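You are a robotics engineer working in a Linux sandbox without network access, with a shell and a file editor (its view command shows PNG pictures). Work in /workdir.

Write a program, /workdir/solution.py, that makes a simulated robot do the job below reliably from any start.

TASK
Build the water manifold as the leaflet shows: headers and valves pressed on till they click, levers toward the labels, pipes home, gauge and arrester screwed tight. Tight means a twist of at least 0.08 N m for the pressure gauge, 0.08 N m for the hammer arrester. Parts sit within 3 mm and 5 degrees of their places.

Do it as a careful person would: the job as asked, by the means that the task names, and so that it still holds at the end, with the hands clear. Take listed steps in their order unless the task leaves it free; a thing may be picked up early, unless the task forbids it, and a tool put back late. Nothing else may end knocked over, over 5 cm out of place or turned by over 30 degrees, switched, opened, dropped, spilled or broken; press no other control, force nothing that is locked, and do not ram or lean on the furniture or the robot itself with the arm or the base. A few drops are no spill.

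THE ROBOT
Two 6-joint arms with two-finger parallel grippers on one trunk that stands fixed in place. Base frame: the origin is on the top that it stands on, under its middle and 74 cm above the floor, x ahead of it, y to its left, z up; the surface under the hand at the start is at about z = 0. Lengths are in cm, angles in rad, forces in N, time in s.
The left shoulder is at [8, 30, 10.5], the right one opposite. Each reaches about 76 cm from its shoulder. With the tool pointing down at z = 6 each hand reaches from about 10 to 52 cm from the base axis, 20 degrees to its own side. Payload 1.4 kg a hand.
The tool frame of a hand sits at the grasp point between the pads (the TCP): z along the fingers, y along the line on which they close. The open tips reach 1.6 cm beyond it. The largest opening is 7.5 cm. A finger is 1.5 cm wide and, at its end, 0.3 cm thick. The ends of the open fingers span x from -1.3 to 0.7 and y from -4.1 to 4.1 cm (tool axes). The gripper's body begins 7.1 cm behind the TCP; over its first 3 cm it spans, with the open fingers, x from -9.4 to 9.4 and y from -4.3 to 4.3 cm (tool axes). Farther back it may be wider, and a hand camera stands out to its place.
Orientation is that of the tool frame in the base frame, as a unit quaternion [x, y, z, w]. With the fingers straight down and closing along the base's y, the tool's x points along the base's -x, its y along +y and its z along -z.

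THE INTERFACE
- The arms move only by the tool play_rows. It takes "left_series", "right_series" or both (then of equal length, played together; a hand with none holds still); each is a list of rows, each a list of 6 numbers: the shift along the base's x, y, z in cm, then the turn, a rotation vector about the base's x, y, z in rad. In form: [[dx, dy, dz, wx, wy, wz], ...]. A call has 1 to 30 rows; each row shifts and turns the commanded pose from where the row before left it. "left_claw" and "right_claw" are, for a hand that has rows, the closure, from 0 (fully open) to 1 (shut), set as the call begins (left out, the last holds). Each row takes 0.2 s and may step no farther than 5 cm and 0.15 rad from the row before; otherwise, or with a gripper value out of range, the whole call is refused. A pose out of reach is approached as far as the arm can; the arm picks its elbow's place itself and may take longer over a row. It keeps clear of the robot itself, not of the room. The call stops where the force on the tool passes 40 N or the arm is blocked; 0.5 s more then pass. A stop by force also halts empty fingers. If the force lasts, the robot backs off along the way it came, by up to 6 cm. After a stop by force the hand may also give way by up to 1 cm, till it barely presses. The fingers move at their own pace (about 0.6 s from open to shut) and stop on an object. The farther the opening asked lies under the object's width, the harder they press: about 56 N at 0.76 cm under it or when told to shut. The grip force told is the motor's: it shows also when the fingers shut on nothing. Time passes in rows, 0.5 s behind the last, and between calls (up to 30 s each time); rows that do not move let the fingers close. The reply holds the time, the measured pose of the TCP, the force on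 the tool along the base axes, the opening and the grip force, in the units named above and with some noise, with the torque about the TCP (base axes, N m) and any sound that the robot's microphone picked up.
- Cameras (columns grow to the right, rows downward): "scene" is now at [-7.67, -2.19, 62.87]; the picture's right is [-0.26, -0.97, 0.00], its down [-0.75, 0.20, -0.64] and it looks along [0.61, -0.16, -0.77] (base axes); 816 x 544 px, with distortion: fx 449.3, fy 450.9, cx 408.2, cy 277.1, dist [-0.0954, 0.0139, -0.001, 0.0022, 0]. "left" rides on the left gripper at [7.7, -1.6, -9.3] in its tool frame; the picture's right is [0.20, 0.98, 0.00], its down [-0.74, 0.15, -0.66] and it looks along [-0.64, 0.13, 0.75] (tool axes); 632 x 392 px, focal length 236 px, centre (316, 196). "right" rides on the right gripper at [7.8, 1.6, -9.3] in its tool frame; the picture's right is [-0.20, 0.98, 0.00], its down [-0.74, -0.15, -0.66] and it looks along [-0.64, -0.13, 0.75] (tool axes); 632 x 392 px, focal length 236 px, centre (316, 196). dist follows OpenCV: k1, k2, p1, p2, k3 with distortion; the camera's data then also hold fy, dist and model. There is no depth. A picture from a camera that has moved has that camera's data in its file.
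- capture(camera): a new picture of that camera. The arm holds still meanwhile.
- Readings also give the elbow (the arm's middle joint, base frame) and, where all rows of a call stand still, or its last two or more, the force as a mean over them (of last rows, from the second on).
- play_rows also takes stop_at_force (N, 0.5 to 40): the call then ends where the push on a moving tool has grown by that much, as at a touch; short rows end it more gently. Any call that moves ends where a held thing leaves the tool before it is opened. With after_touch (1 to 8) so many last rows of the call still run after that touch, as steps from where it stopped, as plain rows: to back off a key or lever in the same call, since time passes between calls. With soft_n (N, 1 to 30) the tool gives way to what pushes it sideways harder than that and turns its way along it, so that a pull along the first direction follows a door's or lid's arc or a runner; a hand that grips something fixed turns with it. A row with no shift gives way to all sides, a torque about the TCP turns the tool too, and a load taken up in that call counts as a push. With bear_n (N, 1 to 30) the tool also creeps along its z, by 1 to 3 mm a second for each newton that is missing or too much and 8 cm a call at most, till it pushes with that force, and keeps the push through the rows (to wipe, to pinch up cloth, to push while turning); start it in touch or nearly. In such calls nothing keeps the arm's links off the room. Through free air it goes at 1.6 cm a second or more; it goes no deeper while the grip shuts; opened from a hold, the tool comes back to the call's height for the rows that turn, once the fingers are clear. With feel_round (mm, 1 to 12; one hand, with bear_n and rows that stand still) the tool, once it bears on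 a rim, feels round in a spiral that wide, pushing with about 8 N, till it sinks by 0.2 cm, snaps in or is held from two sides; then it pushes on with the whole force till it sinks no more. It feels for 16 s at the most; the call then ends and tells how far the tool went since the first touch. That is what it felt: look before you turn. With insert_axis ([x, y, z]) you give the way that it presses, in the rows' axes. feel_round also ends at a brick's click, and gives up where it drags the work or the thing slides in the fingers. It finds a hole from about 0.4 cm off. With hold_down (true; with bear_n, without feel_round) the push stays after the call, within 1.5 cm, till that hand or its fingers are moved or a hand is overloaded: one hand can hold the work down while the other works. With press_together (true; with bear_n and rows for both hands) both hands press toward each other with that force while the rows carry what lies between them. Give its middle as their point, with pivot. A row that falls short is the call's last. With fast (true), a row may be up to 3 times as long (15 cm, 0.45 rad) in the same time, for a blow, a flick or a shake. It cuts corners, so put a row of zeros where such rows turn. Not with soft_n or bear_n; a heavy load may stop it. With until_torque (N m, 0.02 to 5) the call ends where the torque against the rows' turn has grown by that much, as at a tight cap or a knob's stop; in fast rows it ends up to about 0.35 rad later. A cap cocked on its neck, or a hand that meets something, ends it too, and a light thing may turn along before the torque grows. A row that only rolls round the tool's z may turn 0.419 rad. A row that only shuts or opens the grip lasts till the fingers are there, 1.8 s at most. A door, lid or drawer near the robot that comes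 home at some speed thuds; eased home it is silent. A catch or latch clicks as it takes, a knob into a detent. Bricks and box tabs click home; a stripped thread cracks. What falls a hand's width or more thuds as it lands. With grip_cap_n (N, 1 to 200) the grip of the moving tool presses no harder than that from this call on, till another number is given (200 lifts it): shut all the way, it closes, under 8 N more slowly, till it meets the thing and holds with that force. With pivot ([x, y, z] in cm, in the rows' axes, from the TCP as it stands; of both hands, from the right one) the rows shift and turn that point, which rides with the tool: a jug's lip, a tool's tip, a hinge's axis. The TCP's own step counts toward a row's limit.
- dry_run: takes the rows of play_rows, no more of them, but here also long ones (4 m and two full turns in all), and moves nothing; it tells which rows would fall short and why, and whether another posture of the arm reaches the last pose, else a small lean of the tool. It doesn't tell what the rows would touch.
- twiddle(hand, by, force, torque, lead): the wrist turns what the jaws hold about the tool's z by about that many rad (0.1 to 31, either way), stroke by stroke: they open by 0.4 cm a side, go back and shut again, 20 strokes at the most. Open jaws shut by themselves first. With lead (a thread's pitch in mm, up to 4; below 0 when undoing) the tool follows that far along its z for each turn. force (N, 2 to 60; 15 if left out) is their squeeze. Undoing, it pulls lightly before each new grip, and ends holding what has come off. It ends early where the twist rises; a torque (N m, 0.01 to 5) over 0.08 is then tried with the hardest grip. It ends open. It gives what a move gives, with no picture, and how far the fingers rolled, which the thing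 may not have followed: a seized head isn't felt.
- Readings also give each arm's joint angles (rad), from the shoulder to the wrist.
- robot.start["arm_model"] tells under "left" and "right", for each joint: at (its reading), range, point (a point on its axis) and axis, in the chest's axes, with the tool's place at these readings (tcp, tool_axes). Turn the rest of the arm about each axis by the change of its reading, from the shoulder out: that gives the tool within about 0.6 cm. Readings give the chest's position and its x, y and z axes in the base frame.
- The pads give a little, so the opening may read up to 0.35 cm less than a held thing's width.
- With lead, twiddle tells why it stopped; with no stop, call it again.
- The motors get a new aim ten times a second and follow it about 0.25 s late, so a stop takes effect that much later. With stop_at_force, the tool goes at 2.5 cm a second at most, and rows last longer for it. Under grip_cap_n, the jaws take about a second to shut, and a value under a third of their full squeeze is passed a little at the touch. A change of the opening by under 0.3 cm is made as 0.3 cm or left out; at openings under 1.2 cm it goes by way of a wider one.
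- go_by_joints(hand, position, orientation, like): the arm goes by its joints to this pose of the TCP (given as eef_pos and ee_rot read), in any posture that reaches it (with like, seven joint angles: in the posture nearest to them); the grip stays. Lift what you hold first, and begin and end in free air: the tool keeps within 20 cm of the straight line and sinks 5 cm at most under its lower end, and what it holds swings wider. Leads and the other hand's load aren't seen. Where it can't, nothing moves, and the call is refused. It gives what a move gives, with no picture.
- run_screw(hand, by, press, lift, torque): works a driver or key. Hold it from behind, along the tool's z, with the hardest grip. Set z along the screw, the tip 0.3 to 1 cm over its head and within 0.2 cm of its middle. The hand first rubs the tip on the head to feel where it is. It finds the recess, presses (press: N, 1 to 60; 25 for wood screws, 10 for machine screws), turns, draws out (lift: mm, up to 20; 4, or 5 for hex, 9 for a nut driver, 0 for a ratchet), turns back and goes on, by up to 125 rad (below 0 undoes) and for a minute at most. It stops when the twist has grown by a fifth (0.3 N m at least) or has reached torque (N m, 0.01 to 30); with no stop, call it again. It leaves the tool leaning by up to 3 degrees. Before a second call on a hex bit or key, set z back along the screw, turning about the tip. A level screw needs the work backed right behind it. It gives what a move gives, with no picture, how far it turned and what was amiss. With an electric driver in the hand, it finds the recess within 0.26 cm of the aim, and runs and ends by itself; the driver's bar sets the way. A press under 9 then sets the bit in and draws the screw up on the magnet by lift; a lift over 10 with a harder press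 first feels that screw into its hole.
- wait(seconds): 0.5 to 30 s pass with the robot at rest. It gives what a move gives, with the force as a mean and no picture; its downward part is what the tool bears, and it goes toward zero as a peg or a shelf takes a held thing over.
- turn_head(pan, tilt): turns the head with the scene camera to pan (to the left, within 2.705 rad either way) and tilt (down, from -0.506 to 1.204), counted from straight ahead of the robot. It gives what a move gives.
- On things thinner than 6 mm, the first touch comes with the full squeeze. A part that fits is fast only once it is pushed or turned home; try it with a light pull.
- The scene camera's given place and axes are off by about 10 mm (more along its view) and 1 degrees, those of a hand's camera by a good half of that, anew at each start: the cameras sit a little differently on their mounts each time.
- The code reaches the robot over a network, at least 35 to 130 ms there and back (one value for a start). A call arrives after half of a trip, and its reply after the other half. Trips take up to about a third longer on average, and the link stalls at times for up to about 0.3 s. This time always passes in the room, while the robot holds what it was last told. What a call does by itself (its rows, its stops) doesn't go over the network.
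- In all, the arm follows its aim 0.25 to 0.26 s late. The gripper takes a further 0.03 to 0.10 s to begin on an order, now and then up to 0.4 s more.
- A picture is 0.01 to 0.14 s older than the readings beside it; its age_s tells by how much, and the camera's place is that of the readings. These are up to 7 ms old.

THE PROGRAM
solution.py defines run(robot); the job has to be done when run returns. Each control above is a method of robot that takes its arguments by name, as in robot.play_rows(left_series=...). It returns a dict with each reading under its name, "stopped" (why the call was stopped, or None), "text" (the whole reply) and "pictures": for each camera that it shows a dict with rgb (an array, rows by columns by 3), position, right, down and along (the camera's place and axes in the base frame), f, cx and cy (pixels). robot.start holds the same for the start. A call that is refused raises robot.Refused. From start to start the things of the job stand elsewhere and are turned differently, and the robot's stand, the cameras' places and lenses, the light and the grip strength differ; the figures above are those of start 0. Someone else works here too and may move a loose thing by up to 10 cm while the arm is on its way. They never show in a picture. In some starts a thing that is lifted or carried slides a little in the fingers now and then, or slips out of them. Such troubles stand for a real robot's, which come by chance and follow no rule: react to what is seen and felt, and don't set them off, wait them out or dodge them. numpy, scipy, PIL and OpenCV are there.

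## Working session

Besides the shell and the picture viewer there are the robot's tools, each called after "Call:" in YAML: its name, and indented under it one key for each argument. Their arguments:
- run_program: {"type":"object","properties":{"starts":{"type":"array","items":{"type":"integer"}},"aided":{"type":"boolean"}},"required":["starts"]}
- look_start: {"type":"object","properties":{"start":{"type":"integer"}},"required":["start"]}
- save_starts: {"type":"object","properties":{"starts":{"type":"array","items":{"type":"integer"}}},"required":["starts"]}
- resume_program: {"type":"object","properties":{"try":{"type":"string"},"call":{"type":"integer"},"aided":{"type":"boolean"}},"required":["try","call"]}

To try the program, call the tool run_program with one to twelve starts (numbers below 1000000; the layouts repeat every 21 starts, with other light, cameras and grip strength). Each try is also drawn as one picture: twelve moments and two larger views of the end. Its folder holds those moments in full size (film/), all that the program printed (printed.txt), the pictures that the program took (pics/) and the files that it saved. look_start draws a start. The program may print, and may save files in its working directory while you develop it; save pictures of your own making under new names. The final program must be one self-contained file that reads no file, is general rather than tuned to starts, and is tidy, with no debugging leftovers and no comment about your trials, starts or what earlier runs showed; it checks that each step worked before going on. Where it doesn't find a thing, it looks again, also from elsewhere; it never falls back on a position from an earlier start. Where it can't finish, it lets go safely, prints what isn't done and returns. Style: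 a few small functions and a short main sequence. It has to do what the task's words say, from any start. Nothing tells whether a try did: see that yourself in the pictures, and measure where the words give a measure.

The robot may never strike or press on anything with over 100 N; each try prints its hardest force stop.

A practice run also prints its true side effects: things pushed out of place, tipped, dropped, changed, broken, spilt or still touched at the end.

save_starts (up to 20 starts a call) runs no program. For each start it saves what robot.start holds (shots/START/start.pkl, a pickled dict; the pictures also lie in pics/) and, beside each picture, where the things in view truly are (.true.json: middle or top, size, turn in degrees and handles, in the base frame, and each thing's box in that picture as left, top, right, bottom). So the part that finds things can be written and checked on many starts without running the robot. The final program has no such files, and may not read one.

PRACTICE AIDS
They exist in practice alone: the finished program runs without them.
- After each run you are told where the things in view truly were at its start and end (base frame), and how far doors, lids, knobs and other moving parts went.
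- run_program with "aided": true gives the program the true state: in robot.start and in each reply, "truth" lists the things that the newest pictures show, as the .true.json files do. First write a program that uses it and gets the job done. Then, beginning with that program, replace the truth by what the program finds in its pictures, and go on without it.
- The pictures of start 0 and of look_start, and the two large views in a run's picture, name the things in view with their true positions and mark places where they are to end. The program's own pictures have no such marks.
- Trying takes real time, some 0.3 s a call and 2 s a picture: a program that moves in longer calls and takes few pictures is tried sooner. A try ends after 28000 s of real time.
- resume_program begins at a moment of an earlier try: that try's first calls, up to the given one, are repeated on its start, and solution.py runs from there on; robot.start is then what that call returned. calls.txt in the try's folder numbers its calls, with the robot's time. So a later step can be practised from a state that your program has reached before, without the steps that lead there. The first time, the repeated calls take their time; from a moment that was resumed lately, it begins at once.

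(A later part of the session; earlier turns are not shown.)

```bash
cd /workdir; cat src/50_arm.py src/55_seats.py src/60_bench.py
```

```text
# ---------------------------------------------------------------- the arms

OPEN = 7.5
BAND = np.array([0.0075, 0.0186, 0.018, 0.0185, 0.017, 0.0125])  # how far friction lets each joint trail its aim
STIFFNESS = np.array([8000, 8000, 8000, 1000, 1000, 1000])  # N cm a rad
PARKED = {"left": np.array([-0.55, 0.0, 1.75, 1.35, np.pi / 2, 0]), "right": np.array([-1.65, 0.35, 1.4, 1.35, np.pi / 2, 0])}


class Setback(Exception):
    """A step didn't work out."""


class Arm:
    """One arm. Postures q are joint angles as they are read; poses are true ones, as far as they are known."""

    def __init__(self, robot, hand):
        self.robot, self.hand = robot, hand
        self.base, self.bias = HERE, np.zeros(6)
        self.tare = 1.0  # what the arm's own weight adds, in N at the tool; sag is the rest of it, in each joint
        self.hold(None)
        self.clicked, self.shunned = False, []  # shunned are postures in which something went wrong
        self.note(robot.start)
        self.told_mount = self.mount = inv(self.told) @ View(robot.start["pictures"][hand]).T
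        self.relax()

    def listen(self, reply):
        heard = [line for line in reply["text"].splitlines() if line.startswith("heard")]
        self.clicked |= any("snap" in line or "click" in line for line in heard)
        return reply

    def note(self, reply):
        self.reply, self.width = self.listen(reply), reply[self.hand + "_width"]
        self.told = pose(Rotation.from_quat(reply[self.hand + "_ee_rot"]).as_matrix(), reply[self.hand + "_eef_pos"])

    @property
    def q(self):
        return inverse(self.hand, self.told)

    @property
    def pose(self):
        return self.pose_at(self.q)

    def pose_at(self, q):
        return self.base @ forward(self.hand, q + self.bias)

    def posture_for(self, T):
        return inverse(self.hand, inv(self.base) @ T) - self.bias

    def load(self, T):
        """What the hand holds, as a scene, with the tool at a pose."""
        return [(self.held.kind.body, T @ self.held.T)] if self.held else []

    def shape(self, q, first_link=0):
        """The arm in a posture as a scene: the hand, what it holds, and the links from first_link on."""
        T, joints = links(self.hand, q + self.bias)
        T, joints = self.base @ T, apply(self.base, [joints[0] - 7 * EZ, *joints])
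        bones = [(body, frame(a, b - a, np.cross(b - a, (1, 2, 0.1)))) for body, a, b in zip(LINKS, joints, joints[1:])]
        return [(hand_body(round(self.width, 1)), T), *self.load(T), *bones[first_link:]]

    def capture(self):
        """A picture from the hand's camera, placed in the tool's frame."""
        view = View(self.listen(self.robot.capture(camera=self.hand))["pictures"][self.hand])
        self.told, view.T = view.T @ inv(self.told_mount), self.mount
        return view

    def lead(self, q, point=(0, 0, 0)):
        """How far its aim must lead each of the soft joints to hold up one newton at a point of the tool's frame."""
        heights = forward(self.hand, q + 1e-4 * np.eye(7, 6))[:, 2] @ np.r_[point, 1]
        return (heights[:6] - heights[6]) / 1e-4 / STIFFNESS

    def band(self, q):
        """How far friction lets the joints trail their aims in a posture; it grows with the load on them."""
        load = 0.17 * self.held.kind.weight * abs(self.lead(q)) if self.held else np.zeros(6)
        return BAND + (0, max(0.0193 * np.sin(q[1]), -0.006) + load[1], load[2], 0, 0, 0)

    def aim_for(self, q, push=0.0):
        """The command that keeps the arm in a posture, bearing its load and pushing down with a force."""
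        load = self.held.kind.weight * self.lead(q, self.held.place) if self.held else 0
        aim = q + load + (self.tare - push) * self.lead(q) + self.sag
        return forward(self.hand, np.clip(aim, Q_LOW + 0.01, Q_HIGH - 0.01))

    def relax(self):
        """Aims the arm afresh at where it is, so that it presses on nothing."""
        self.aim = self.aim_for(self.q)
        try:
            self.note(self.robot.go_by_joints(hand=self.hand, position=self.aim[:3, 3].tolist(),
                                              orientation=Rotation.from_matrix(self.aim[:3, :3]).as_quat().tolist()))
        except self.robot.Refused:
            self.aim = self.told

    def rows(self, rows, **options):
        """Plays rows; returns why they were stopped, if they were."""
        self.note(self.robot.play_rows(**{self.hand + "_series": np.asarray(rows, float).tolist()}, **options))
        return self.reply["stopped"]

    def play(self, postures, push=0.0):
        """Aims at these postures one after the other."""
        aims = [self.aim_for(q, push) for q in postures]
        while aims:
            rows = []
            while aims and len(rows) < 30:
                step = step_between(self.aim, aims[0])
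                count = 1 + int(max(norm(step[:3]) / 4.8, norm(step[3:]) / 0.145))
                rows.append(step / count)
                self.aim = aims.pop(0) if count == 1 else pose(rot(rows[-1][3:]) @ self.aim[:3, :3], self.aim[:3, 3] + rows[-1][:3])
            stopped = self.rows(rows)
            if stopped or "out of reach" in self.reply["text"]:
                self.relax()
            if stopped:
                raise Setback(stopped)

    def follow(self, route, pace=1.0, push=0.0):
        """Goes smoothly through the postures of a route, leading each joint by its friction."""
        route = np.array([self.q, *np.clip(route, Q_LOW + 0.02, Q_HIGH - 0.02)])
        lengths = np.r_[0, np.cumsum(abs(np.diff(route, axis=0) * (1.2, 1.2, 1, 0.8, 0.8, 0.7)).max(1) + 1e-6)]
        count = 3 + int(lengths[-1] / (0.075 * pace))
        at = lengths[-1] * (1 - np.cos(np.pi * np.arange(count + 1) / count)) / 2
        path = np.column_stack([np.interp(at, lengths, joint) for joint in route.T])
        way = np.diff(path, axis=0) / np.diff(at)[:, None] * min(lengths[-1], 0.2)
        self.play([q + 0.95 * self.band(q) * np.tanh(v / 0.006) for q, v in zip(path[1:], way)], push)

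    def slide(self, T):
        """Goes to a pose along a straight line, as far as that is within reach."""
        here = self.pose
        step = step_between(here, T)
        self.follow([self.posture_for(pose(rot(k * step[3:]) @ here[:3, :3], here[:3, 3] + k * step[:3]))
                     for k in (0.2, 0.4, 0.6, 0.8, 1)], 0.6)

    def settle(self, T, free=True, shake=1.5, swings=7, push=0.0):
        """Gets to a near pose exactly: a dying tremble frees the joints from their friction. In free air, what it
        still misses by is put down to the arm's weight."""
        goal = self.posture_for(T)
        if leeway(goal) < -0.05:
            raise Setback("out of reach")
        band = self.band(goal)
        tremble = np.outer(np.linspace(shake, 0.85, swings) * (-1) ** np.arange(swings), 1.15 * band * (1, 1, -1, 1, 1, 1))
        self.play([*(goal + np.repeat(tremble, 2, 0)), goal], push)
        miss, lead = goal - self.q, self.lead(goal)
        if free and abs(miss).max() < 0.05 and "out of reach" not in self.reply["text"]:
            extra = 0.5 * (miss / band ** 2) @ lead / ((lead / band ** 2) @ lead)
            self.tare = np.clip(self.tare + extra, -1, 3.5)
            self.sag = np.clip(self.sag + 0.7 * miss - extra * lead, -0.04, 0.04)

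    def lower(self, T, push=0.0):
        """Goes down to a pose at which it may touch something; returns by how much it misses."""
        self.slide(backed(T, 0.2))
        for _ in range(3):
            self.settle(T, False, 1.15, 4, push)
            if norm((self.pose - T)[:3, 3]) < 0.2:
                break
        return norm((self.pose - T)[:3, 3])

    def jiggle(self, poses):
        """Goes slowly through near poses, trembling a different way at each, so that a part finds its hole."""
        aims, signs = [], hadamard(8)[:, 1:7]
        for k, q in enumerate(self.posture_for(np.array(poses))):
            aims += 2 * [q + 1.25 * self.band(q) * signs[k // 2 % 8] * (-1) ** k]
        self.play([*aims, q])

    def arrive(self, T):
        """Settles at a pose in free air, again if it misses; most exactly along the line on which the fingers close."""
        for within in (0.22, 0.25, 0.3, 0.35, 0.45):
            self.settle(T, True, 1.2, 4)
            if norm((inv(T) @ self.pose)[:3, 3] * (0.7, 1, 0.6)) < within:
                return
        raise Setback("the %s hand doesn't get to its place" % self.hand)

    def hold(self, part, grip=None):
        """Notes what the fingers hold: a Part with its pose in the tool's frame. anchor is that pose before any slip."""
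        self.held, self.anchor, self.grip, self.sag = part, part and part.T, grip, np.zeros(6)

    def set_width(self, width, **options):
        self.rows([np.zeros(6)], **{self.hand + "_claw": float(np.clip(1 - width / OPEN, 0, 1))}, **options)


def backed(T, distance):
    """Tool poses drawn back upward, square to the line on which the fingers close."""
    up, back = EZ - T[..., 2:3, 1] * T[..., :3, 1], np.array(T)
    back[..., :3, 3] += distance * up / norm(up, axis=-1, keepdims=True)
    return back


def calibrate(arm, sightings):
    """Fits the joints' offsets, the arm's stand and its camera's mount to pictures of the plate."""
    def errors(x):
        base, mount = shift(x[6:9]) @ turn(x[9:12], (30, -10, 0)), arm.finger_mount @ shift(x[12:15]) @ turn(x[15:])
        off = [s.weight @ step_between(s.plate, base @ forward(arm.hand, s.q + x[:6]) @ mount @ s.seen) for s in sightings]
        return np.concatenate([x / spread, *off]), base, mount

    spread = np.r_[[0.04] * 6, 1, 1, 0.3, 0.004, 0.004, 0.015, [0.08] * 3, [0.006] * 3]
    x = least_squares(lambda x: errors(x)[0], np.zeros(18), x_scale=spread, loss="soft_l1", f_scale=2).x
    arm.bias, (_, arm.base, arm.mount) = x[:6], errors(x)


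# ---------------------------------------------------------------- the job, in the leaflet's order

NUT_SEAT, VALVE_SEAT, PIPE_SEAT = 3.3, 3.38, 8.05
# How far above its seat each family meets the rim, and under which height it has entered for sure.
ENTRY = {"header": (2.6, 1.55), "gauge": (1.0, 0.7), "arrester": (1.05, 0.68), "valve": (2.25, 1.8), "pipe": (2.1, 1.35)}


def outlet(kind, row, number, height):
    return Part(kind, shift((row, FIRST_OUTLET - PITCH * number, height)))


STEPS = [[outlet(HOT, HOT_ROW, 0, 0), outlet(COLD, COLD_ROW, 0, 0)],
         [Part(ARRESTER, shift((HOT_ROW, FIRST_OUTLET + stud_at(2), NUT_SEAT))),
          Part(GAUGE, shift((COLD_ROW, FIRST_OUTLET + stud_at(4), NUT_SEAT)))],
         [outlet(RED_VALVE, HOT_ROW, k, VALVE_SEAT) for k in range(2)],
         [outlet(BLUE_VALVE, COLD_ROW, k, VALVE_SEAT) for k in range(4)],
         [*(outlet(RED_PIPE, HOT_ROW, k, PIPE_SEAT) for k in range(2)),
          *(outlet(BLUE_PIPE, COLD_ROW, k, PIPE_SEAT) for k in range(3)), outlet(WHITE_PIPE, COLD_ROW, 3, PIPE_SEAT)]]
SEATS = [seat for step in STEPS for seat in step]


# ---------------------------------------------------------------- the bench

KINDS = (COLD, HOT, GAUGE, ARRESTER, BLUE_VALVE, RED_VALVE, BLUE_PIPE, RED_PIPE, WHITE_PIPE)
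TABLE = Body([(WOOD, box((0, 58), (-65, 45), (-3, 0)))])


class Bench:
    """The robot, and what is known of the things before it."""

    def __init__(self, robot):
        self.robot, self.arms = robot, [Arm(robot, hand) for hand in SIDE]
        self.plate, self.built = None, PLATE.body
        self.mounted, self.loose = [], []
        self.looks = []  # the postures and spots of the close looks since the last grip
        self.vacated = []  # places from which parts had to be taken away
        self.slack = {}  # nuts that are on their studs but not tight, and how far each has been turned

    def fixed(self):
        return [(body, self.plate) for body in (*FIXTURES, PLATE.body)] + [(p.kind.body, self.plate @ p.T) for p in self.mounted]

    def add(self, part):
        """Notes a part as mounted; its pose is in the plate's frame. Plate, headers and valves are the landmark."""
        self.mounted.append(part)
        self.built = joined([p for p in self.mounted if not p.kind.round])

    def done(self, seat):
        return seat in self.mounted and seat not in self.slack

    def needs(self, kind):
        return sum(seat.kind is kind and seat not in self.mounted for seat in SEATS)

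    def misses(self, kind):
        return sum(part.kind is kind for part in self.loose) < self.needs(kind)

    def before_landmark(self):
        return [(p.kind.body, self.plate @ p.T) for p in self.mounted if p.kind.round] + [
            (p.kind.body, p.T) for p in self.loose]

    def things(self, without=None):
        return self.fixed() + [(part.kind.body, part.T) for part in self.loose if part is not without]

    def obstacles(self, arm):
        """All that an arm may run into."""
        other = self.arms[arm is self.arms[0]]
        return self.things() + other.shape(other.q) + TRUNK

    def without(self, parts):
        """The bench as it would be without some of the loose parts."""
        other = copy(self)
        other.loose = [part for part in self.loose if part not in parts]
        return other

    def ground(self, pts):
        """The height of the table, board or plate under points."""
        x, y, _ = abs(apply(inv(self.plate), pts)).T
        return np.select([(x < 10) & (y < 18), (x < 17.5) & (y < 44)], [PLATE_TOP, BOARD_TOP], 0.0)

    def on_table(self, pts):
        x, y, _ = apply(inv(self.plate), pts).T
        return (x > -36) & (x < 36) & (abs(y) < 58)


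def joined(parts):
    return Body(PLATE.body.solids + [(colour, apply(p.T, pts)) for p in parts for colour, pts in p.kind.body.solids])


def head_picture(bench):
    return View(bench.robot.capture(camera="scene")["pictures"]["scene"])


def find_plate(bench):
    """Finds the mounting plate, turning the head if need be. It lies level, which the picture is put right by."""
    for pan in (None, 0.0, -0.6, 0.6):
        if pan is not None:
            bench.robot.turn_head(pan=pan, tilt=0.9)
        view = head_picture(bench).balance([(TABLE, HERE)])
        arms = [piece for arm in bench.arms for piece in arm.shape(arm.q)]
        rough = suspects(view, [PLATE], arms, lambda p: 0 * p[:, 0] + PLATE_TOP - 0.4, lambda p: TABLE.gap(p) < 4, 3)
        for part in sorted((f.part for f in weigh(view, rough, arms)), key=lambda p: -p.match)[:1]:
            seen = fit(view, PLATE.body, part.T, arms, (2, 2, 2, 0.03, 0.03, 0.1))
            if seen.match > 0.6:
                eye = view.T[:3, 3]
                T = turn(np.cross(seen.T[:3, 2], EZ), eye) @ seen.T
                bench.plate = frame(np.r_[T[:2, 3], PLATE_TOP], EZ, T[:3, 0])
                return
    raise Setback("the mounting plate can't be found")


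def head_view(bench):
    """A picture from the head, placed by the plate in it, and the arms that are in the way."""
    arms = [piece for arm in bench.arms for piece in arm.shape(arm.q)]
    view = head_picture(bench).balance(bench.fixed() + arms)
    seen = track(view, bench.built, bench.plate, arms + bench.before_landmark(), (1.5, 1.5, 1.5, 0.03, 0.03, 0.03))
    if seen.match > 0.45:
        view.T = bench.plate @ inv(seen.T) @ view.T
    return view, arms


def hand_view(bench, arm):
    """A picture from a hand, placed by the arm's pose, and the fingers and load that are in the way."""
    view = arm.capture()
    view.T = arm.pose @ arm.mount
    hand = [(finger_body(round(arm.width, 2)), arm.pose)] + arm.load(arm.pose)
    return view.balance(bench.things() + hand), hand


def update(bench, view, hidden, region, lost=None):
    """Brings the list of loose parts up to date with a picture, within a region. Pipes are looked for in their rack
    and where they were last seen, unless their kind is the lost one."""
    blockers = bench.fixed() + hidden
    racked = [Part(kind, bench.plate @ shift(hole)) for kind in KINDS if kind.family == "pipe" for hole in RACK_HOLES]
    hints = [part for part in bench.loose + racked if in_sight(view, part, blockers) > 0.5]
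    unseen = [part for part in bench.loose if part not in hints]
    others = blockers + [(part.kind.body, part.T) for part in unseen]
    kinds = [kind for kind in KINDS if bench.needs(kind) and (kind.family != "pipe" or kind is lost)]
    found = recognise(view, hints + suspects(view, kinds, others, bench.ground, bench.on_table), others)
    found = [replace(part, T=grounded(bench, view, part)) for part in found if bench.needs(part.kind) and region(part.place)
             and in_sight(view, part, blockers) > 0.4 and not any(overlap(part, other) for other in unseen)]

    def clearer(new):
        return next((old for old in bench.loose if twins(old, new) and not new.sure and old.match > new.match + 0.1), new)

    def gone(part):
        screens = blockers + [(p.kind.body, p.T) for p in found if p.kind.family != part.kind.family]
        return any(overlap(part, new) or twins(part, new) for new in found) or (
            region(part.place) and in_sight(view, part, screens) > 0.7 and (
                norm(part.place - view.T[:3, 3]) < 27 or colour_match(view, part, blockers).agreement < 0.3))

    found = list(dict.fromkeys(map(clearer, found)))
    bench.loose = found + [part for part in bench.loose if not gone(part)]
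    return found


def drooped(kind, T):
    """A part's pose; for a lying valve with its lever on the ground, which a picture from above hardly tells."""
    if kind.family == "valve" and abs(T[2, 2]) < 0.25 and abs(T[2, 0]) < 0.37:
        return T @ turn(np.sign(T[2, 1]) * (DROOP - np.arcsin(T[2, 0])) * EZ)
    return T


def grounded(bench, view, part):
    """A part's pose, moved along the line of sight until it touches what it rests on."""
    T = drooped(part.kind, part.T)
    corners, ray = apply(T, part.kind.body.verts), unit(part.place - view.T[:3, 3])
    height = (corners[:, 2] - bench.ground(corners + 0.15 * (part.place - corners))).min()
    return shift(ray * height / max(-ray[2], 0.5)) @ T if abs(height) < 0.7 else T


def in_sight(view, part, blockers):
    """The share of a part that a picture should show."""
    pts = apply(part.T, core_points(part.kind)[0])
    uv = view.project(pts)
    return np.mean(view.inside(uv) & (view.cast(blockers, uv)[0] > apply(inv(view.T), pts)[:, 2] - 0.5))


# ---------------------------------------------------------------- getting about

def room(arm, q, obstacles, enough):
    return clearance(arm.shape(q, 2), obstacles, enough)


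def raised(arm, q, height):
    """A posture like q with the hand higher up; it draws back and leans out where it has to."""
    T = arm.pose_at(q)
    inward = unit(np.r_[6, -30 * SIDE[arm.hand], T[2, 3]] - T[:3, 3])
    postures = arm.posture_for(np.array([shift(height * EZ + back * inward) @ T for back in range(0, 30, 2)]))
    postures = postures[postures[:, 2] > FORE_BEND + 0.4]
    return np.clip(postures[0], Q_LOW + 0.05, Q_HIGH - 0.05) if len(postures) else q


def shortfall(arm, route, obstacles, limit):
    """By how much a route comes closer to things than it should; near its ends it may come closer."""
    steps = [np.linspace(a, b, 2 + int(abs(b - a).max() / 0.06))[1:] for a, b in zip(route, route[1:])]
    postures, worst = np.vstack(steps), 0.0
    ends = [(q, room(arm, q, obstacles, 2.5)) for q in (route[0], route[-1])]
    for q in postures[np.argsort(abs(np.arange(len(postures)) - len(postures) / 2))]:
        need = min(2.5, *(gap - 0.4 + 7 * abs(q - end).max() for end, gap in ends))
        worst = max(worst, need - room(arm, q, obstacles, need))
        if worst >= limit:
            break
    return worst


def travel(bench, arm, goal):
    """Takes an arm to a posture along the lowest route that is clear; it may be narrower where none was before."""
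    def climb(q, height):
        return [q, *(raised(arm, q, step) for step in range(height, 0, -6)[::-1])]

    refusals = sum(norm(q - goal) < 0.2 for q in arm.shunned)
    obstacles, best, least = bench.obstacles(arm), None, min(1.5 + 0.3 * refusals, 2.7)
    for a, b in ((0, 0), (4, 4), (0, 7), (7, 0), (8, 8), (13, 5), (5, 13), (13, 13), (19, 19), (26, 26)):
        route = climb(arm.q, a) + climb(goal, b)[::-1]
        short = shortfall(arm, route, obstacles, least)
        if short < least:
            best, least = route, short
        if least < 0.01:
            break
    arm.shunned.append(goal)
    if best is None:
        raise Setback("no clear way for the %s arm" % arm.hand)
    arm.follow(best[1:])
    if abs(arm.q - goal).max() > 0.06:
        arm.relax()
        arm.follow([goal])
    arm.shunned.pop()


def park(bench, arm):
    if abs(arm.q - PARKED[arm.hand]).max() > 0.1:
        travel(bench, arm, PARKED[arm.hand])


def viewpoints(arm, target, offset):
    """Postures that have a target at an offset in the tool's frame, with how far from upright the camera sees it."""
    leans = [np.zeros(3)] + [tilt * DEG * rot(k * 45 * DEG * EZ)[0] for tilt in (20, 40, 55) for k in range(8)]
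    attitudes = np.array([rot(lean) @ rot(k * 30 * DEG * EZ) @ DOWN for lean in leans for k in range(12)])
    poses = pose(attitudes, target) @ inv(shift(offset))
    postures, eyes = arm.posture_for(poses), (poses @ arm.mount)[:, :3, 3] - target
    ok = leeway(postures) > 0.1
    return postures[ok], np.arccos(eyes[ok, 2] / norm(eyes[ok], axis=1))


def learn_mount(bench, arm):
    """Finds how the hand's camera really sits, from the open fingers in its picture."""
    view, fingers = arm.capture(), Body(finger_body(round(arm.width, 2)).solids[:6])
    view.balance([(body, inv(arm.pose) @ T) for body, T in bench.fixed()] + [(fingers, HERE)])
    palm = [(Body(finger_body(round(arm.width, 2)).solids[6:]), HERE)]
    fits = [fit(view, fingers, HERE, palm, (1, 1, 1, 0.005, 0.005, 0.005), (16, 10, 6, 4, 3, 2, 2), start=shift(p))
            for p in ((0, 0, 0), (0.6, 0, -0.6), (-0.6, 0, 0.6), (0, 0, -1))]
    best = max(fits, key=lambda f: f.match)
    arm.finger_mount = arm.mount = inv(best.T) @ arm.mount
    return best.match


def learn_arm(bench, arm, count=7):
    """Looks at the plate from several postures to learn where the hand really is."""
    targets = apply(bench.plate, [(-3, y - 5 * SIDE[arm.hand], 0) for y in (-5, 5)])
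    postures = np.vstack([q[slant < 60 * DEG] for q, slant in (viewpoints(arm, p, (-1, 0, 16)) for p in targets)])
    postures = postures[(leeway(postures) > 0.2) & (abs(postures[:, 5]) < 1.6)]
    obstacles, sightings, tried = bench.obstacles(arm), [], []
    while len(sightings) < count:
        if len(tried) > 2 * count or not len(postures):
            raise Setback("the %s hand's camera can't make out the plate" % arm.hand)
        novelty = np.min([norm((postures - q) * (2, 2, 2, 1, 1, 0.5), axis=1) for q in tried], 0) if tried else 0
        k = np.argmax(novelty - 0.15 * norm(postures - arm.q, axis=1))
        goal, postures = postures[k], np.delete(postures, k, 0)
        if room(arm, goal, obstacles, 4.5) < 4.5:
            continue
        tried.append(goal)
        try:
            travel(bench, arm, goal)
        except Setback:
            continue
        view, hand = hand_view(bench, arm)
        others = hand + bench.before_landmark()
        rough = track(view, bench.built, bench.plate, others, (3, 3, 3, 0.1, 0.1, 0.1), 50 if len(sightings) < 3 else 20)
        seen = fit(view, bench.built, rough.T, others, (3, 3, 3, 0.1, 0.1, 0.1), pivot=bench.plate[:3, 3])
        if seen.match > 0.55 and seen.count > 100:
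            doubt = np.linalg.inv(seen.info + 1e-3 * np.eye(6)) + np.diag([0.12] * 3 + [0.006] * 3) ** 2
            sightings.append(SimpleNamespace(q=arm.q, plate=bench.plate, seen=inv(view.T) @ seen.T,
                                             weight=np.linalg.inv(np.linalg.cholesky(doubt))))
            calibrate(arm, sightings)
```

```bash
cd /workdir; cat src/70_plan.py src/90_main.py
```

```text
# ---------------------------------------------------------------- choosing grips

LIFT, PLAY = 4.0, 0.3  # how far above a grip the hand starts; the least play between an open finger and a part
EYE = np.array([7.7, 0, -9.3])  # about where a hand's camera sits
SPINS = np.array([turn(k * 30 * DEG * EZ) for k in range(12)])


class Relief:
    """A scene as seen from above: at each level, how far each cell is from anything that reaches higher."""
    CORNER, CELL, SIZE = np.array([-8, -76, -0.15], np.float32), np.float32([0.2, 0.2, 0.15]), np.array([380, 680, 150])

    def __init__(self, scene):
        self.heights = np.zeros(self.SIZE[:2], np.float32)
        for body, T in scene:
            corners = self.cells(apply(T, body.verts))
            patch = tuple(slice(lo, hi + 1) for lo, hi in zip(corners.min(0)[:2], corners.max(0)[:2]))
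            xy = self.CORNER[:2] + self.CELL[:2] * (np.moveaxis(np.mgrid[patch], 0, -1).reshape(-1, 2) + 0.5)
            eye = np.r_[xy.mean(0), 3000]
            far, _ = body.cast(apply(inv(T), eye), (np.c_[xy, 0 * xy[:, 0]] - eye) / 3000 @ T[:3, :3])
            self.heights[patch] = np.maximum(self.heights[patch], (3000 - far).reshape(self.heights[patch].shape))
        levels = self.CORNER[2] + self.CELL[2] * (np.arange(self.SIZE[2]) + 0.2)
        self.free = np.stack([np.float16(np.minimum(cv2.distanceTransform(np.uint8(self.heights < z), cv2.DIST_L2, 5), 50))
                              for z in levels], -1)

    def cells(self, pts):
        return np.clip((np.float32(pts) - self.CORNER) / self.CELL, 0, self.SIZE - 1).astype(np.int32)

    def room(self, pts):
        """How far these points could move sideways before meeting something."""
        return (self.free[tuple(np.moveaxis(self.cells(pts), -1, 0))] - 0.5) * self.CELL[0]


def handles(kind):
    """Where a kind may be gripped: middle, closing line, width, cost, and whether it can be fitted by that grip."""
    def line(bearing):
        return rot(bearing * DEG * EZ)[:, 0]

    if kind.family == "header":
        outlets, middle = (4, -8.6) if kind is COLD else (2, -3.2)
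        along = np.arange(0, 1 - PITCH * outlets, -PITCH / 2)
        return [*(((0, y, 1.6), EX, 2.8, 0.15 * abs(y - middle), abs(y - middle) < 3.5) for y in along),
                *(((0, y, 1.6), EZ, 2.8, 0.5 + 0.15 * abs(y - middle), False) for y in along[1::2]),
                *(((0, y, 4.6), EY, 1.56, 0.5 + 0.15 * abs(y - middle), False) for y in along[::2])]
    if kind.family == "valve":
        return [((0, 0, 5.4), EY, 2.32, 0, True), ((0, 0, 3.4), EZ, 6.8, 2.5, False),
                *(((0, 0, 5.4), line(b), 2.32, 0.5, False) for b in (60, 120)),
                *(((0, 0, z), line(b), 2.32, cost, False) for z, cost in ((0.7, 1.5), (1.5, 0.8)) for b in (13, 50, 90, 130, 167)),
                *(((-0.53, -0.01 * b, z), line(b), 3.42, cost + abs(b) / 20 - 0.5, False) for b in (-25, -10, 10, 25)
                  for z, cost in ((3.0, 0.4), (3.9, 0), (4.9, 0), (5.9, 0.8)))]
    return {"gauge": [((0, 0, 3.5), EY, 5.0, 0, True), ((0, 0, 0.65), EY, 1.95, 0.6, False), ((0, 1.5, 3.5), EZ, 2.2, 1, False)],
            "arrester": [((0, 0, z), EY, 2.48, cost, z > 4) for z, cost in ((3.2, 0.4), (4.8, 0), (6.6, 0.1))],
            "pipe": [((0, 0, z), EY, 1.6, cost, z > 5) for z, cost in ((4, 0.2), (5.6, 0), (7.4, 0.1))]}[kind.family]


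@lru_cache(None)
def hand_points(width):
    """Points all over a hand, closest together at the fingertips."""
    body = hand_body(round(width + 2 * PLAY, 2))
    grid = np.mgrid[-9:9.1:1.8, -5.4:5.5:1.8, -6.5:-15:-1.8].reshape(3, -1).T
    kept = [*body.verts[:48]]
    for p in np.vstack([body.verts, body.wire, grid[body.gap(grid) < 0]]):
        if norm(np.array(kept) - p, axis=1).min() > 0.8 - 0.12 * p[2]:
            kept.append(p)
    return np.float32(np.unique(kept, axis=0))


@dataclass
class Grip:
    """A way to hold a part: the tool's pose in the part's frame, and the handle's middle and width. doubt is what
    it costs to fit the part by this grip."""
    T: np.ndarray
    middle: tuple
    width: float
    cost: float
    doubt: float


@lru_cache(None)
def grips(kind):
    """All the grips on a kind, in one list for each width."""
    found = {}
    for (middle, line, width, cost, fits), flip, lean, (depth, extra) in product(
            handles(kind), (1, -1), range(-180, 180, 9), ((-0.4, 0), (0.3, 0.3), (0.7, 0.5), (1.05, 1.2))):
        y = flip * line
        z = rot(lean * DEG * y) @ (EX if line is EZ else -EZ)
        T = frame(middle - depth * z, z, np.cross(y, z))
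        sight = angle(T[:3, :3] @ EYE, EZ) / DEG
        poorly_seen = 8 * (sight < 25) + 1.5 * (sight > 66) if kind.family in ("pipe", "arrester") else 0
        if kind.body.gap(apply(T, hand_points(width)), 0.2).min() > 0.12:
            grip = Grip(T, middle, width, cost + extra, poorly_seen if fits and abs(lean) <= 45 else np.inf)
            found.setdefault(width, []).append(grip)
    return list(found.values())


def placed(poses, pts):
    return pts @ np.float32(poses[:, :3, :3].transpose(0, 2, 1)) + np.float32(poses[:, None, :3, 3])


@lru_cache(999)
def handy_grips(kind, group, up):
    """Which grips of a group come from above and slide onto the part freely, when 'up' in its frame points up;
    and which of these wouldn't if the hand were a little off."""
    def free(tools):
        ok = np.arange(len(tools))
        for height in (0.8, 1.7, 2.8, LIFT):
            pts = placed(inv(R) @ backed(tools[ok], height), hand_points(some[0].width))
            ok = ok[kind.body.gap(pts.reshape(-1, 3), 0.2).reshape(pts.shape[:2]).min(1) > 0.1]
        return np.isin(np.arange(len(tools)), ok)

    some, R = grips(kind)[group], inv(frame((0, 0, 0), up, np.array([0.3, 0.5, 0.1])))
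    tools = R @ np.array([grip.T for grip in some])
    handy = np.nonzero((tools[:, 2, 2] < -np.cos(64 * DEG)) & (abs(tools[:, 2, 1]) < 0.6))[0]
    handy = handy[free(tools[handy])]
    return handy, ~(free(tools[handy] @ shift(0.5 * EX)) & free(tools[handy] @ shift(-0.5 * EX)))


def same_poses(part):
    """The poses that a part can't be told apart in."""
    flips = [HERE, turn(np.pi * EX, part.kind.body.mid)] if part.kind.family == "pipe" else [HERE]
    return [part.T @ flip @ spin for flip in flips for spin in (SPINS if part.kind.round else [HERE])]


def resting_places(bench, relief, part, makeshifts, aside):
    """Poses, with their costs, in which a part may be put down: on free and level spots, at hand or else aside. As a
    last resort it may be let go of just above such a spot, in one of the makeshift (turn, height) ways."""
    spots = apply(bench.plate, [(x, y, 0) for x in (-22, -13.7, -7, -1.5, 4, 10) for y in range(-40, 51, 5)])
    spots[:, 2] = bench.ground(spots)
    costs = 0.15 * np.maximum(8 - relief.room(spots + EZ), 0) + 0.01 * norm(spots - part.place, axis=1)
    weight, middle = (0.06, (-7, 27, 0)) if aside else (0.02, (-12, -4, 0))
    costs += weight * norm(spots - apply(bench.plate, middle), axis=1)
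    costs += sum(3 * (norm((spots - place)[:, :2], axis=1) < 8) for place in bench.vacated)
    rests = [(R, 0, 0.5 * (R is not UPRIGHT)) for R in part.kind.rests if not any(R is shaky for shaky in SHAKY)]
    rests += [(pose(R), height, 70 + 10 * height) for R, height in makeshifts]
    body, found, used = part.kind.body, [], []
    for k in np.argsort(costs):
        if len(found) < 66 * max(len(rests), 3) and sum(norm(spots[k] - spot) < 9 for spot in used) < 2:
            before = len(found)
            for (R, height, extra), spin in product(rests, SPINS):
                foot = np.r_[apply(R, body.mid)[:2], apply(R, body.verts)[:, 2].min() - height]
                T = shift(spots[k]) @ spin @ shift(-foot) @ R
                pts = apply(T, body.wire[::7]) * (1, 1, 0) + (spots[k, 2] + 0.3) * EZ
                if relief.room(pts).min() > 1.5 and (bench.ground(pts + 0.1 * (pts - spots[k])) == spots[k, 2]).all():
                    found.append((T, costs[k] + extra))
            used += [spots[k]] * (len(found) > before)
    return found


def elbow_room(arm, postures, hand):
    """How far a hand's points keep from its own upper arm and the stand, as the robot itself reckons it."""
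    tools, (shoulder, elbow, *_) = links(arm.hand, postures)
    pts, along = placed(tools, hand), (elbow - shoulder)[:, None] / UPPER
    t = np.clip(((pts - shoulder[:, None]) * along).sum(2), 0, UPPER)
    upper = norm(pts - shoulder[:, None] - t[..., None] * along, axis=2) - np.interp(t, (1, 5), (5.0, 4.0))
    stand = [body.gap(pts.reshape(-1, 3), 0).reshape(t.shape) - 1 for body, _ in TRUNK[1:3]]
    return np.min([upper, *stand], (0, 2))


def grip_costs(arm, relief, tools, width, least_leeway):
    """What each of these tool poses costs an arm, and how much wider than the part the fingers may open there."""
    cost, slack = np.full(len(tools), np.inf), np.zeros(len(tools))
    at, above = arm.posture_for(tools), arm.posture_for(backed(tools, LIFT))
    spare = np.minimum(leeway(at), leeway(above) + 0.03)
    ok = np.nonzero((spare > least_leeway) & (tools[:, 2, 2] < -np.cos(64 * DEG)) & (abs(tools[:, 2, 1]) < 0.6))[0]
    wrist = apply(arm.base, np.stack(links(arm.hand, at[ok] + arm.bias)[1][2:], 1))
    ok, hand = ok[relief.room(wrist - 5.2 * EZ).min(1) > 4.7], hand_points(width)
    margin = np.clip(-0.08 * hand[:, 2], 0, 0.7)
    for some in (slice(None, None, 7), slice(None)):
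        room = (relief.room(placed(tools[ok], hand[some]) - margin[some, None] * np.float32(EZ)) - margin[some]).min(1)
        ok, room = ok[room > 0.1], room[room > 0.1]
    reach = norm(tools[ok, :2, 3] - (6, -30 * SIDE[arm.hand]), axis=1)
    cramp, near = np.zeros(len(ok)), reach < 25
    cramp[near] = np.maximum(3 - elbow_room(arm, at[ok][near], hand), 0)
    stretch = np.maximum(reach - 50, 0) / 4 + 8 * np.maximum(FORE_BEND + 0.7 - above[ok, 2], 0)
    slack[ok] = 2 * PLAY + np.clip(room - PLAY, 0, 1.4)
    cost[ok] = (5 * np.maximum(0.25 - spare[ok], 0) + stretch + 0.5 * cramp ** 2 + 99 * (cramp > 3.8)
                + 1 / np.minimum(room + PLAY, 2) + sum(np.maximum(2 - 4 * norm(above[ok] - q, axis=1), 0) for q in arm.shunned))
    cost += 0.6 * (np.arccos(np.clip(-tools[:, 2, 2], -1, 1)) / (45 * DEG)) ** 2 + 3 * tools[:, 2, 1] ** 2
    return np.where(cost < 99, cost, np.inf), slack


def check_pose(bench, arm, tool, planned, width, part=None):
    """Makes sure that a tool pose, corrected from a planned one, is still within reach and clear of things."""
    change = step_between(planned, tool)
    if norm(change[:3]) > 0.7 or norm(change[3:]) > 0.08 or leeway(arm.posture_for(backed(tool, LIFT))) < -0.05:
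        relief = Relief(bench.things(part)[1:] + TRUNK)
        if np.isinf(grip_costs(arm, relief, shift(0.2 * EZ) @ tool[None], width, -0.01)[0][0]):
            raise Setback("there is no room for the %s hand" % arm.hand)


def plan(bench, part, seat, holder=None):
    """The first move of the best way to get a part to its seat, by as many as three grips; None if there is none.
    With no seat it ends at a resting place. With a holder it begins with that arm's grip, and ends wherever it can."""
    kind, relief = part.kind, Relief(bench.things(part)[1:] + TRUNK)
    starts = [part.T] if holder else same_poses(part)
    ends = same_poses(Part(kind, bench.plate @ seat.T))[:len(SPINS)] if seat else []
    makeshifts = [(part.T[:3, :3], 0.2), (part.T[:3, :3], 1)] if holder or not seat else []
    makeshifts += [(DOWN @ holder.held.T[:3, :3], 2)] if holder else []
    places = [(T, 0) for T in starts] + resting_places(bench, relief, part, makeshifts, not seat) + [(T, 0) for T in ends]
    number = np.arange(len(places))
    is_start, is_end = number < len(starts), number >= len(places) - len(ends)
    groups = [(arm, some, k) for arm in bench.arms for k, some in enumerate(grips(kind))]
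    groups += [(holder, [replace(holder.grip, T=inv(holder.held.T))], None)] if holder else []
    ways, tables = [(arm, grip) for arm, some, _ in groups for grip in some], []
    for arm, some, k in groups:
        tools, table = np.array([grip.T for grip in some]), np.full((2, len(places), len(some)), np.inf, np.float32)
        for p, (T, extra) in enumerate(places):
            handy, snug = ([0], 0) if k is None else handy_grips(kind, k, tuple(T[2, :3].round(2)))
            least = (0.07 if is_start[p] or is_end[p] else 0.15) / (2 if k is None else 1)
            table[:, p, handy] = grip_costs(arm, relief, shift(-0.25 * is_end[p] * EZ) @ T @ tools[handy], some[0].width, least)
            table[0, p, handy] += extra / 2 + snug
        tables.append(table)
    cost, slack = np.concatenate(tables, 2)
    cost += [grip.cost / 2 for _, grip in ways]
    cost[is_end] += [grip.doubt for _, grip in ways]
    cost[is_start] = np.where(cost[is_start] < 13, cost[is_start], np.inf)
    if holder:
        cost[0], cost[0, -1] = np.inf, 0
    moves = cheapest_moves(cost, is_start, np.where(is_end, 0, np.where(is_start | bool(seat and not holder), np.inf, 50)))
    for a, g, b in moves:
        arm, grip = ways[g]
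        width, release = np.minimum(grip.width + slack[[a, b], g], OPEN).tolist()
        return SimpleNamespace(arm=arm, grip=grip, start=places[a][0], goal=places[b][0], final=is_end[b], width=width,
                               release=release, cost=cost[a, g], steps=len(moves))


def cheapest_moves(cost, is_start, finish):
    """The cheapest chain of (place, grip, next place); cost has a row for each place, and finish is the cost of ending there."""
    onward, tables = finish, []
    for _ in range(3):
        by_grip = (cost[np.isfinite(onward)] + onward[np.isfinite(onward), None]).min(0)
        tables.append((onward, by_grip))
        from_place = (cost + by_grip).min(1) + 2
        onward = np.where(is_start, np.inf, np.minimum(finish, from_place))
    place, moves = np.argmin(np.where(is_start, from_place, np.inf)), []
    left = from_place[place] if is_start[place] else np.inf
    while left < finish[place]:
        onward, by_grip = tables.pop()
        grip = np.argmin(cost[place] + by_grip)
        moves.append((place, grip, np.argmin(cost[:, grip] + onward)))
        place = moves[-1][2]
        left = onward[place]
    return moves


# ---------------------------------------------------------------- the job

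def in_the_way(bench, part, seat, near):
    """The fewest of the near parts without which a part can get to a seat, or be put down; None if it never can."""
    if not plan(bench.without(near), part, seat):
        return None
    for other in near[::-1]:
        fewer = [p for p in near if p is not other]
        if plan(bench.without(fewer), part, seat):
            near = fewer
    return near


def make_room(bench, part, seat):
    """Sets aside what keeps a part from its seat: a neighbour, or else the awkwardly lying part itself."""
    def distance(other):
        return other.kind.body.gap(apply(inv(other.T), [part.place, apply(bench.plate, seat.place)]), 0).min()

    near = sorted((other for other in bench.loose if other is not part and distance(other) < 24), key=distance)[:10]
    for goal in (seat, None):
        for other in in_the_way(bench, part, goal, near) or [part] * (goal is None):
            if not (other.sure or seen_enough(bench, other)):
                return inspect(bench, other.place)
            move = plan(bench, other, None)
            if move:
                bench.vacated.append(other.place)
                return pick(bench, other, move)
    part.sure, bench.looks = False, bench.looks[-2:]
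    for arm in bench.arms:
        arm.shunned.clear()
    raise Setback("the %s can't be gripped" % part.kind.name)


def seen_enough(bench, part):
    return sum(norm(spot - part.place) < 4 for _, spot in bench.looks) >= 3


def fetch(bench, seats):
    """Picks up a part for one of the seats, or does what must come first: finding it, looking closer, making room."""
    missing = [kind for kind in seats if bench.misses(kind)]
    parts = [part for kind in seats for part in sorted(bench.loose[::-1], key=lambda p: not p.sure) if part.kind is kind]
    for part in parts:
        if not (part.sure or seen_enough(bench, part)):
            return inspect(bench, part.place, part.kind if part.kind in missing else None)
        move = plan(bench, part, seats[part.kind])
        if move:
            return pick(bench, part, move)
    if parts:
        return make_room(bench, parts[0], seats[parts[0].kind])
    if len(bench.looks) > 3 * len(LOOKOUTS):
        raise Setback("the %s can't be found" % missing[0].name)
    survey(bench, missing[0])
    search(bench, missing)


def deliver(bench, arm, seat):
    """Fits the held part or puts it down; if it has slipped out, finds it again."""
    kind, place = arm.held.kind, apply(arm.pose, arm.held.place)
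    arm.set_width(0)
    if arm.width < 0.8:
        LOG("DROPPED", place)
        let_go(arm, OPEN)
        return search(bench, [kind], place)
    if not look_at_load(bench, arm)[-1]:
        arm.grip = replace(arm.grip, doubt=np.inf)
    move = plan(bench, Part(kind, arm.pose @ arm.held.T), seat, arm)
    if not move:
        arm.shunned.clear()
        raise Setback("no place for the %s" % kind.name)
    arm.grip = move.grip
    return fit_on(bench, arm, move, seat) if move.final else put_down(bench, arm, move)


def advance(bench, step):
    """Does the next thing toward finishing a step of the leaflet; with no step, toward emptying the hands."""
    seats = {}
    for seat in step:
        if seat not in bench.mounted:
            seats.setdefault(seat.kind, seat)
    for arm in bench.arms:
        if arm.held:
            return deliver(bench, arm, seats.get(arm.held.kind))
    if step:
        return screw_tight(bench, next(iter(bench.slack))) if bench.slack else fetch(bench, seats)


def keep_at(bench, action, finished, tries):
    """Repeats an action, whatever the setbacks, until the work is finished."""
    trouble = "it takes too many tries"
    for _ in range(tries):
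        if finished():
            return
        try:
            action()
        except (Setback, bench.robot.Refused) as setback:
            LOG("SETBACK", setback)
            trouble = setback
    if not finished():
        raise Setback(trouble)


def prepare(bench):
    """Finds the plate and the parts, and learns where the hands and their cameras really are."""
    find_plate(bench)
    update(bench, *head_view(bench), anywhere)
    for arm in bench.arms:
        learn_mount(bench, arm)
    survey(bench)
    for arm in bench.arms:
        take_turn(bench, arm)
        learn_arm(bench, arm)
    search(bench, KINDS)


def stand_clear(bench):
    """Puts down whatever is still held, and takes the hands away from the work."""
    def clear():
        return not any(arm.held or abs(arm.q - PARKED[arm.hand]).max() > 0.1 for arm in bench.arms)

    def withdraw():
        advance(bench, [])
        for arm in bench.arms:
            park(bench, arm)

    keep_at(bench, withdraw, clear, 4)


def run(robot):
    bench = Bench(robot)
    try:
        try:
            prepare(bench)
            for step in STEPS:
                keep_at(bench, lambda: advance(bench, step), lambda: all(map(bench.done, step)), 50 + 14 * len(step))
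        finally:
            if bench.plate is not None:
                stand_clear(bench)
    except (Setback, robot.Refused) as trouble:
        print("Stopped:", trouble)
    left = [seat.kind.name for seat in SEATS if not bench.done(seat)]
    print("Not done: " + ", ".join(left) if left else "The manifold is built.")
```

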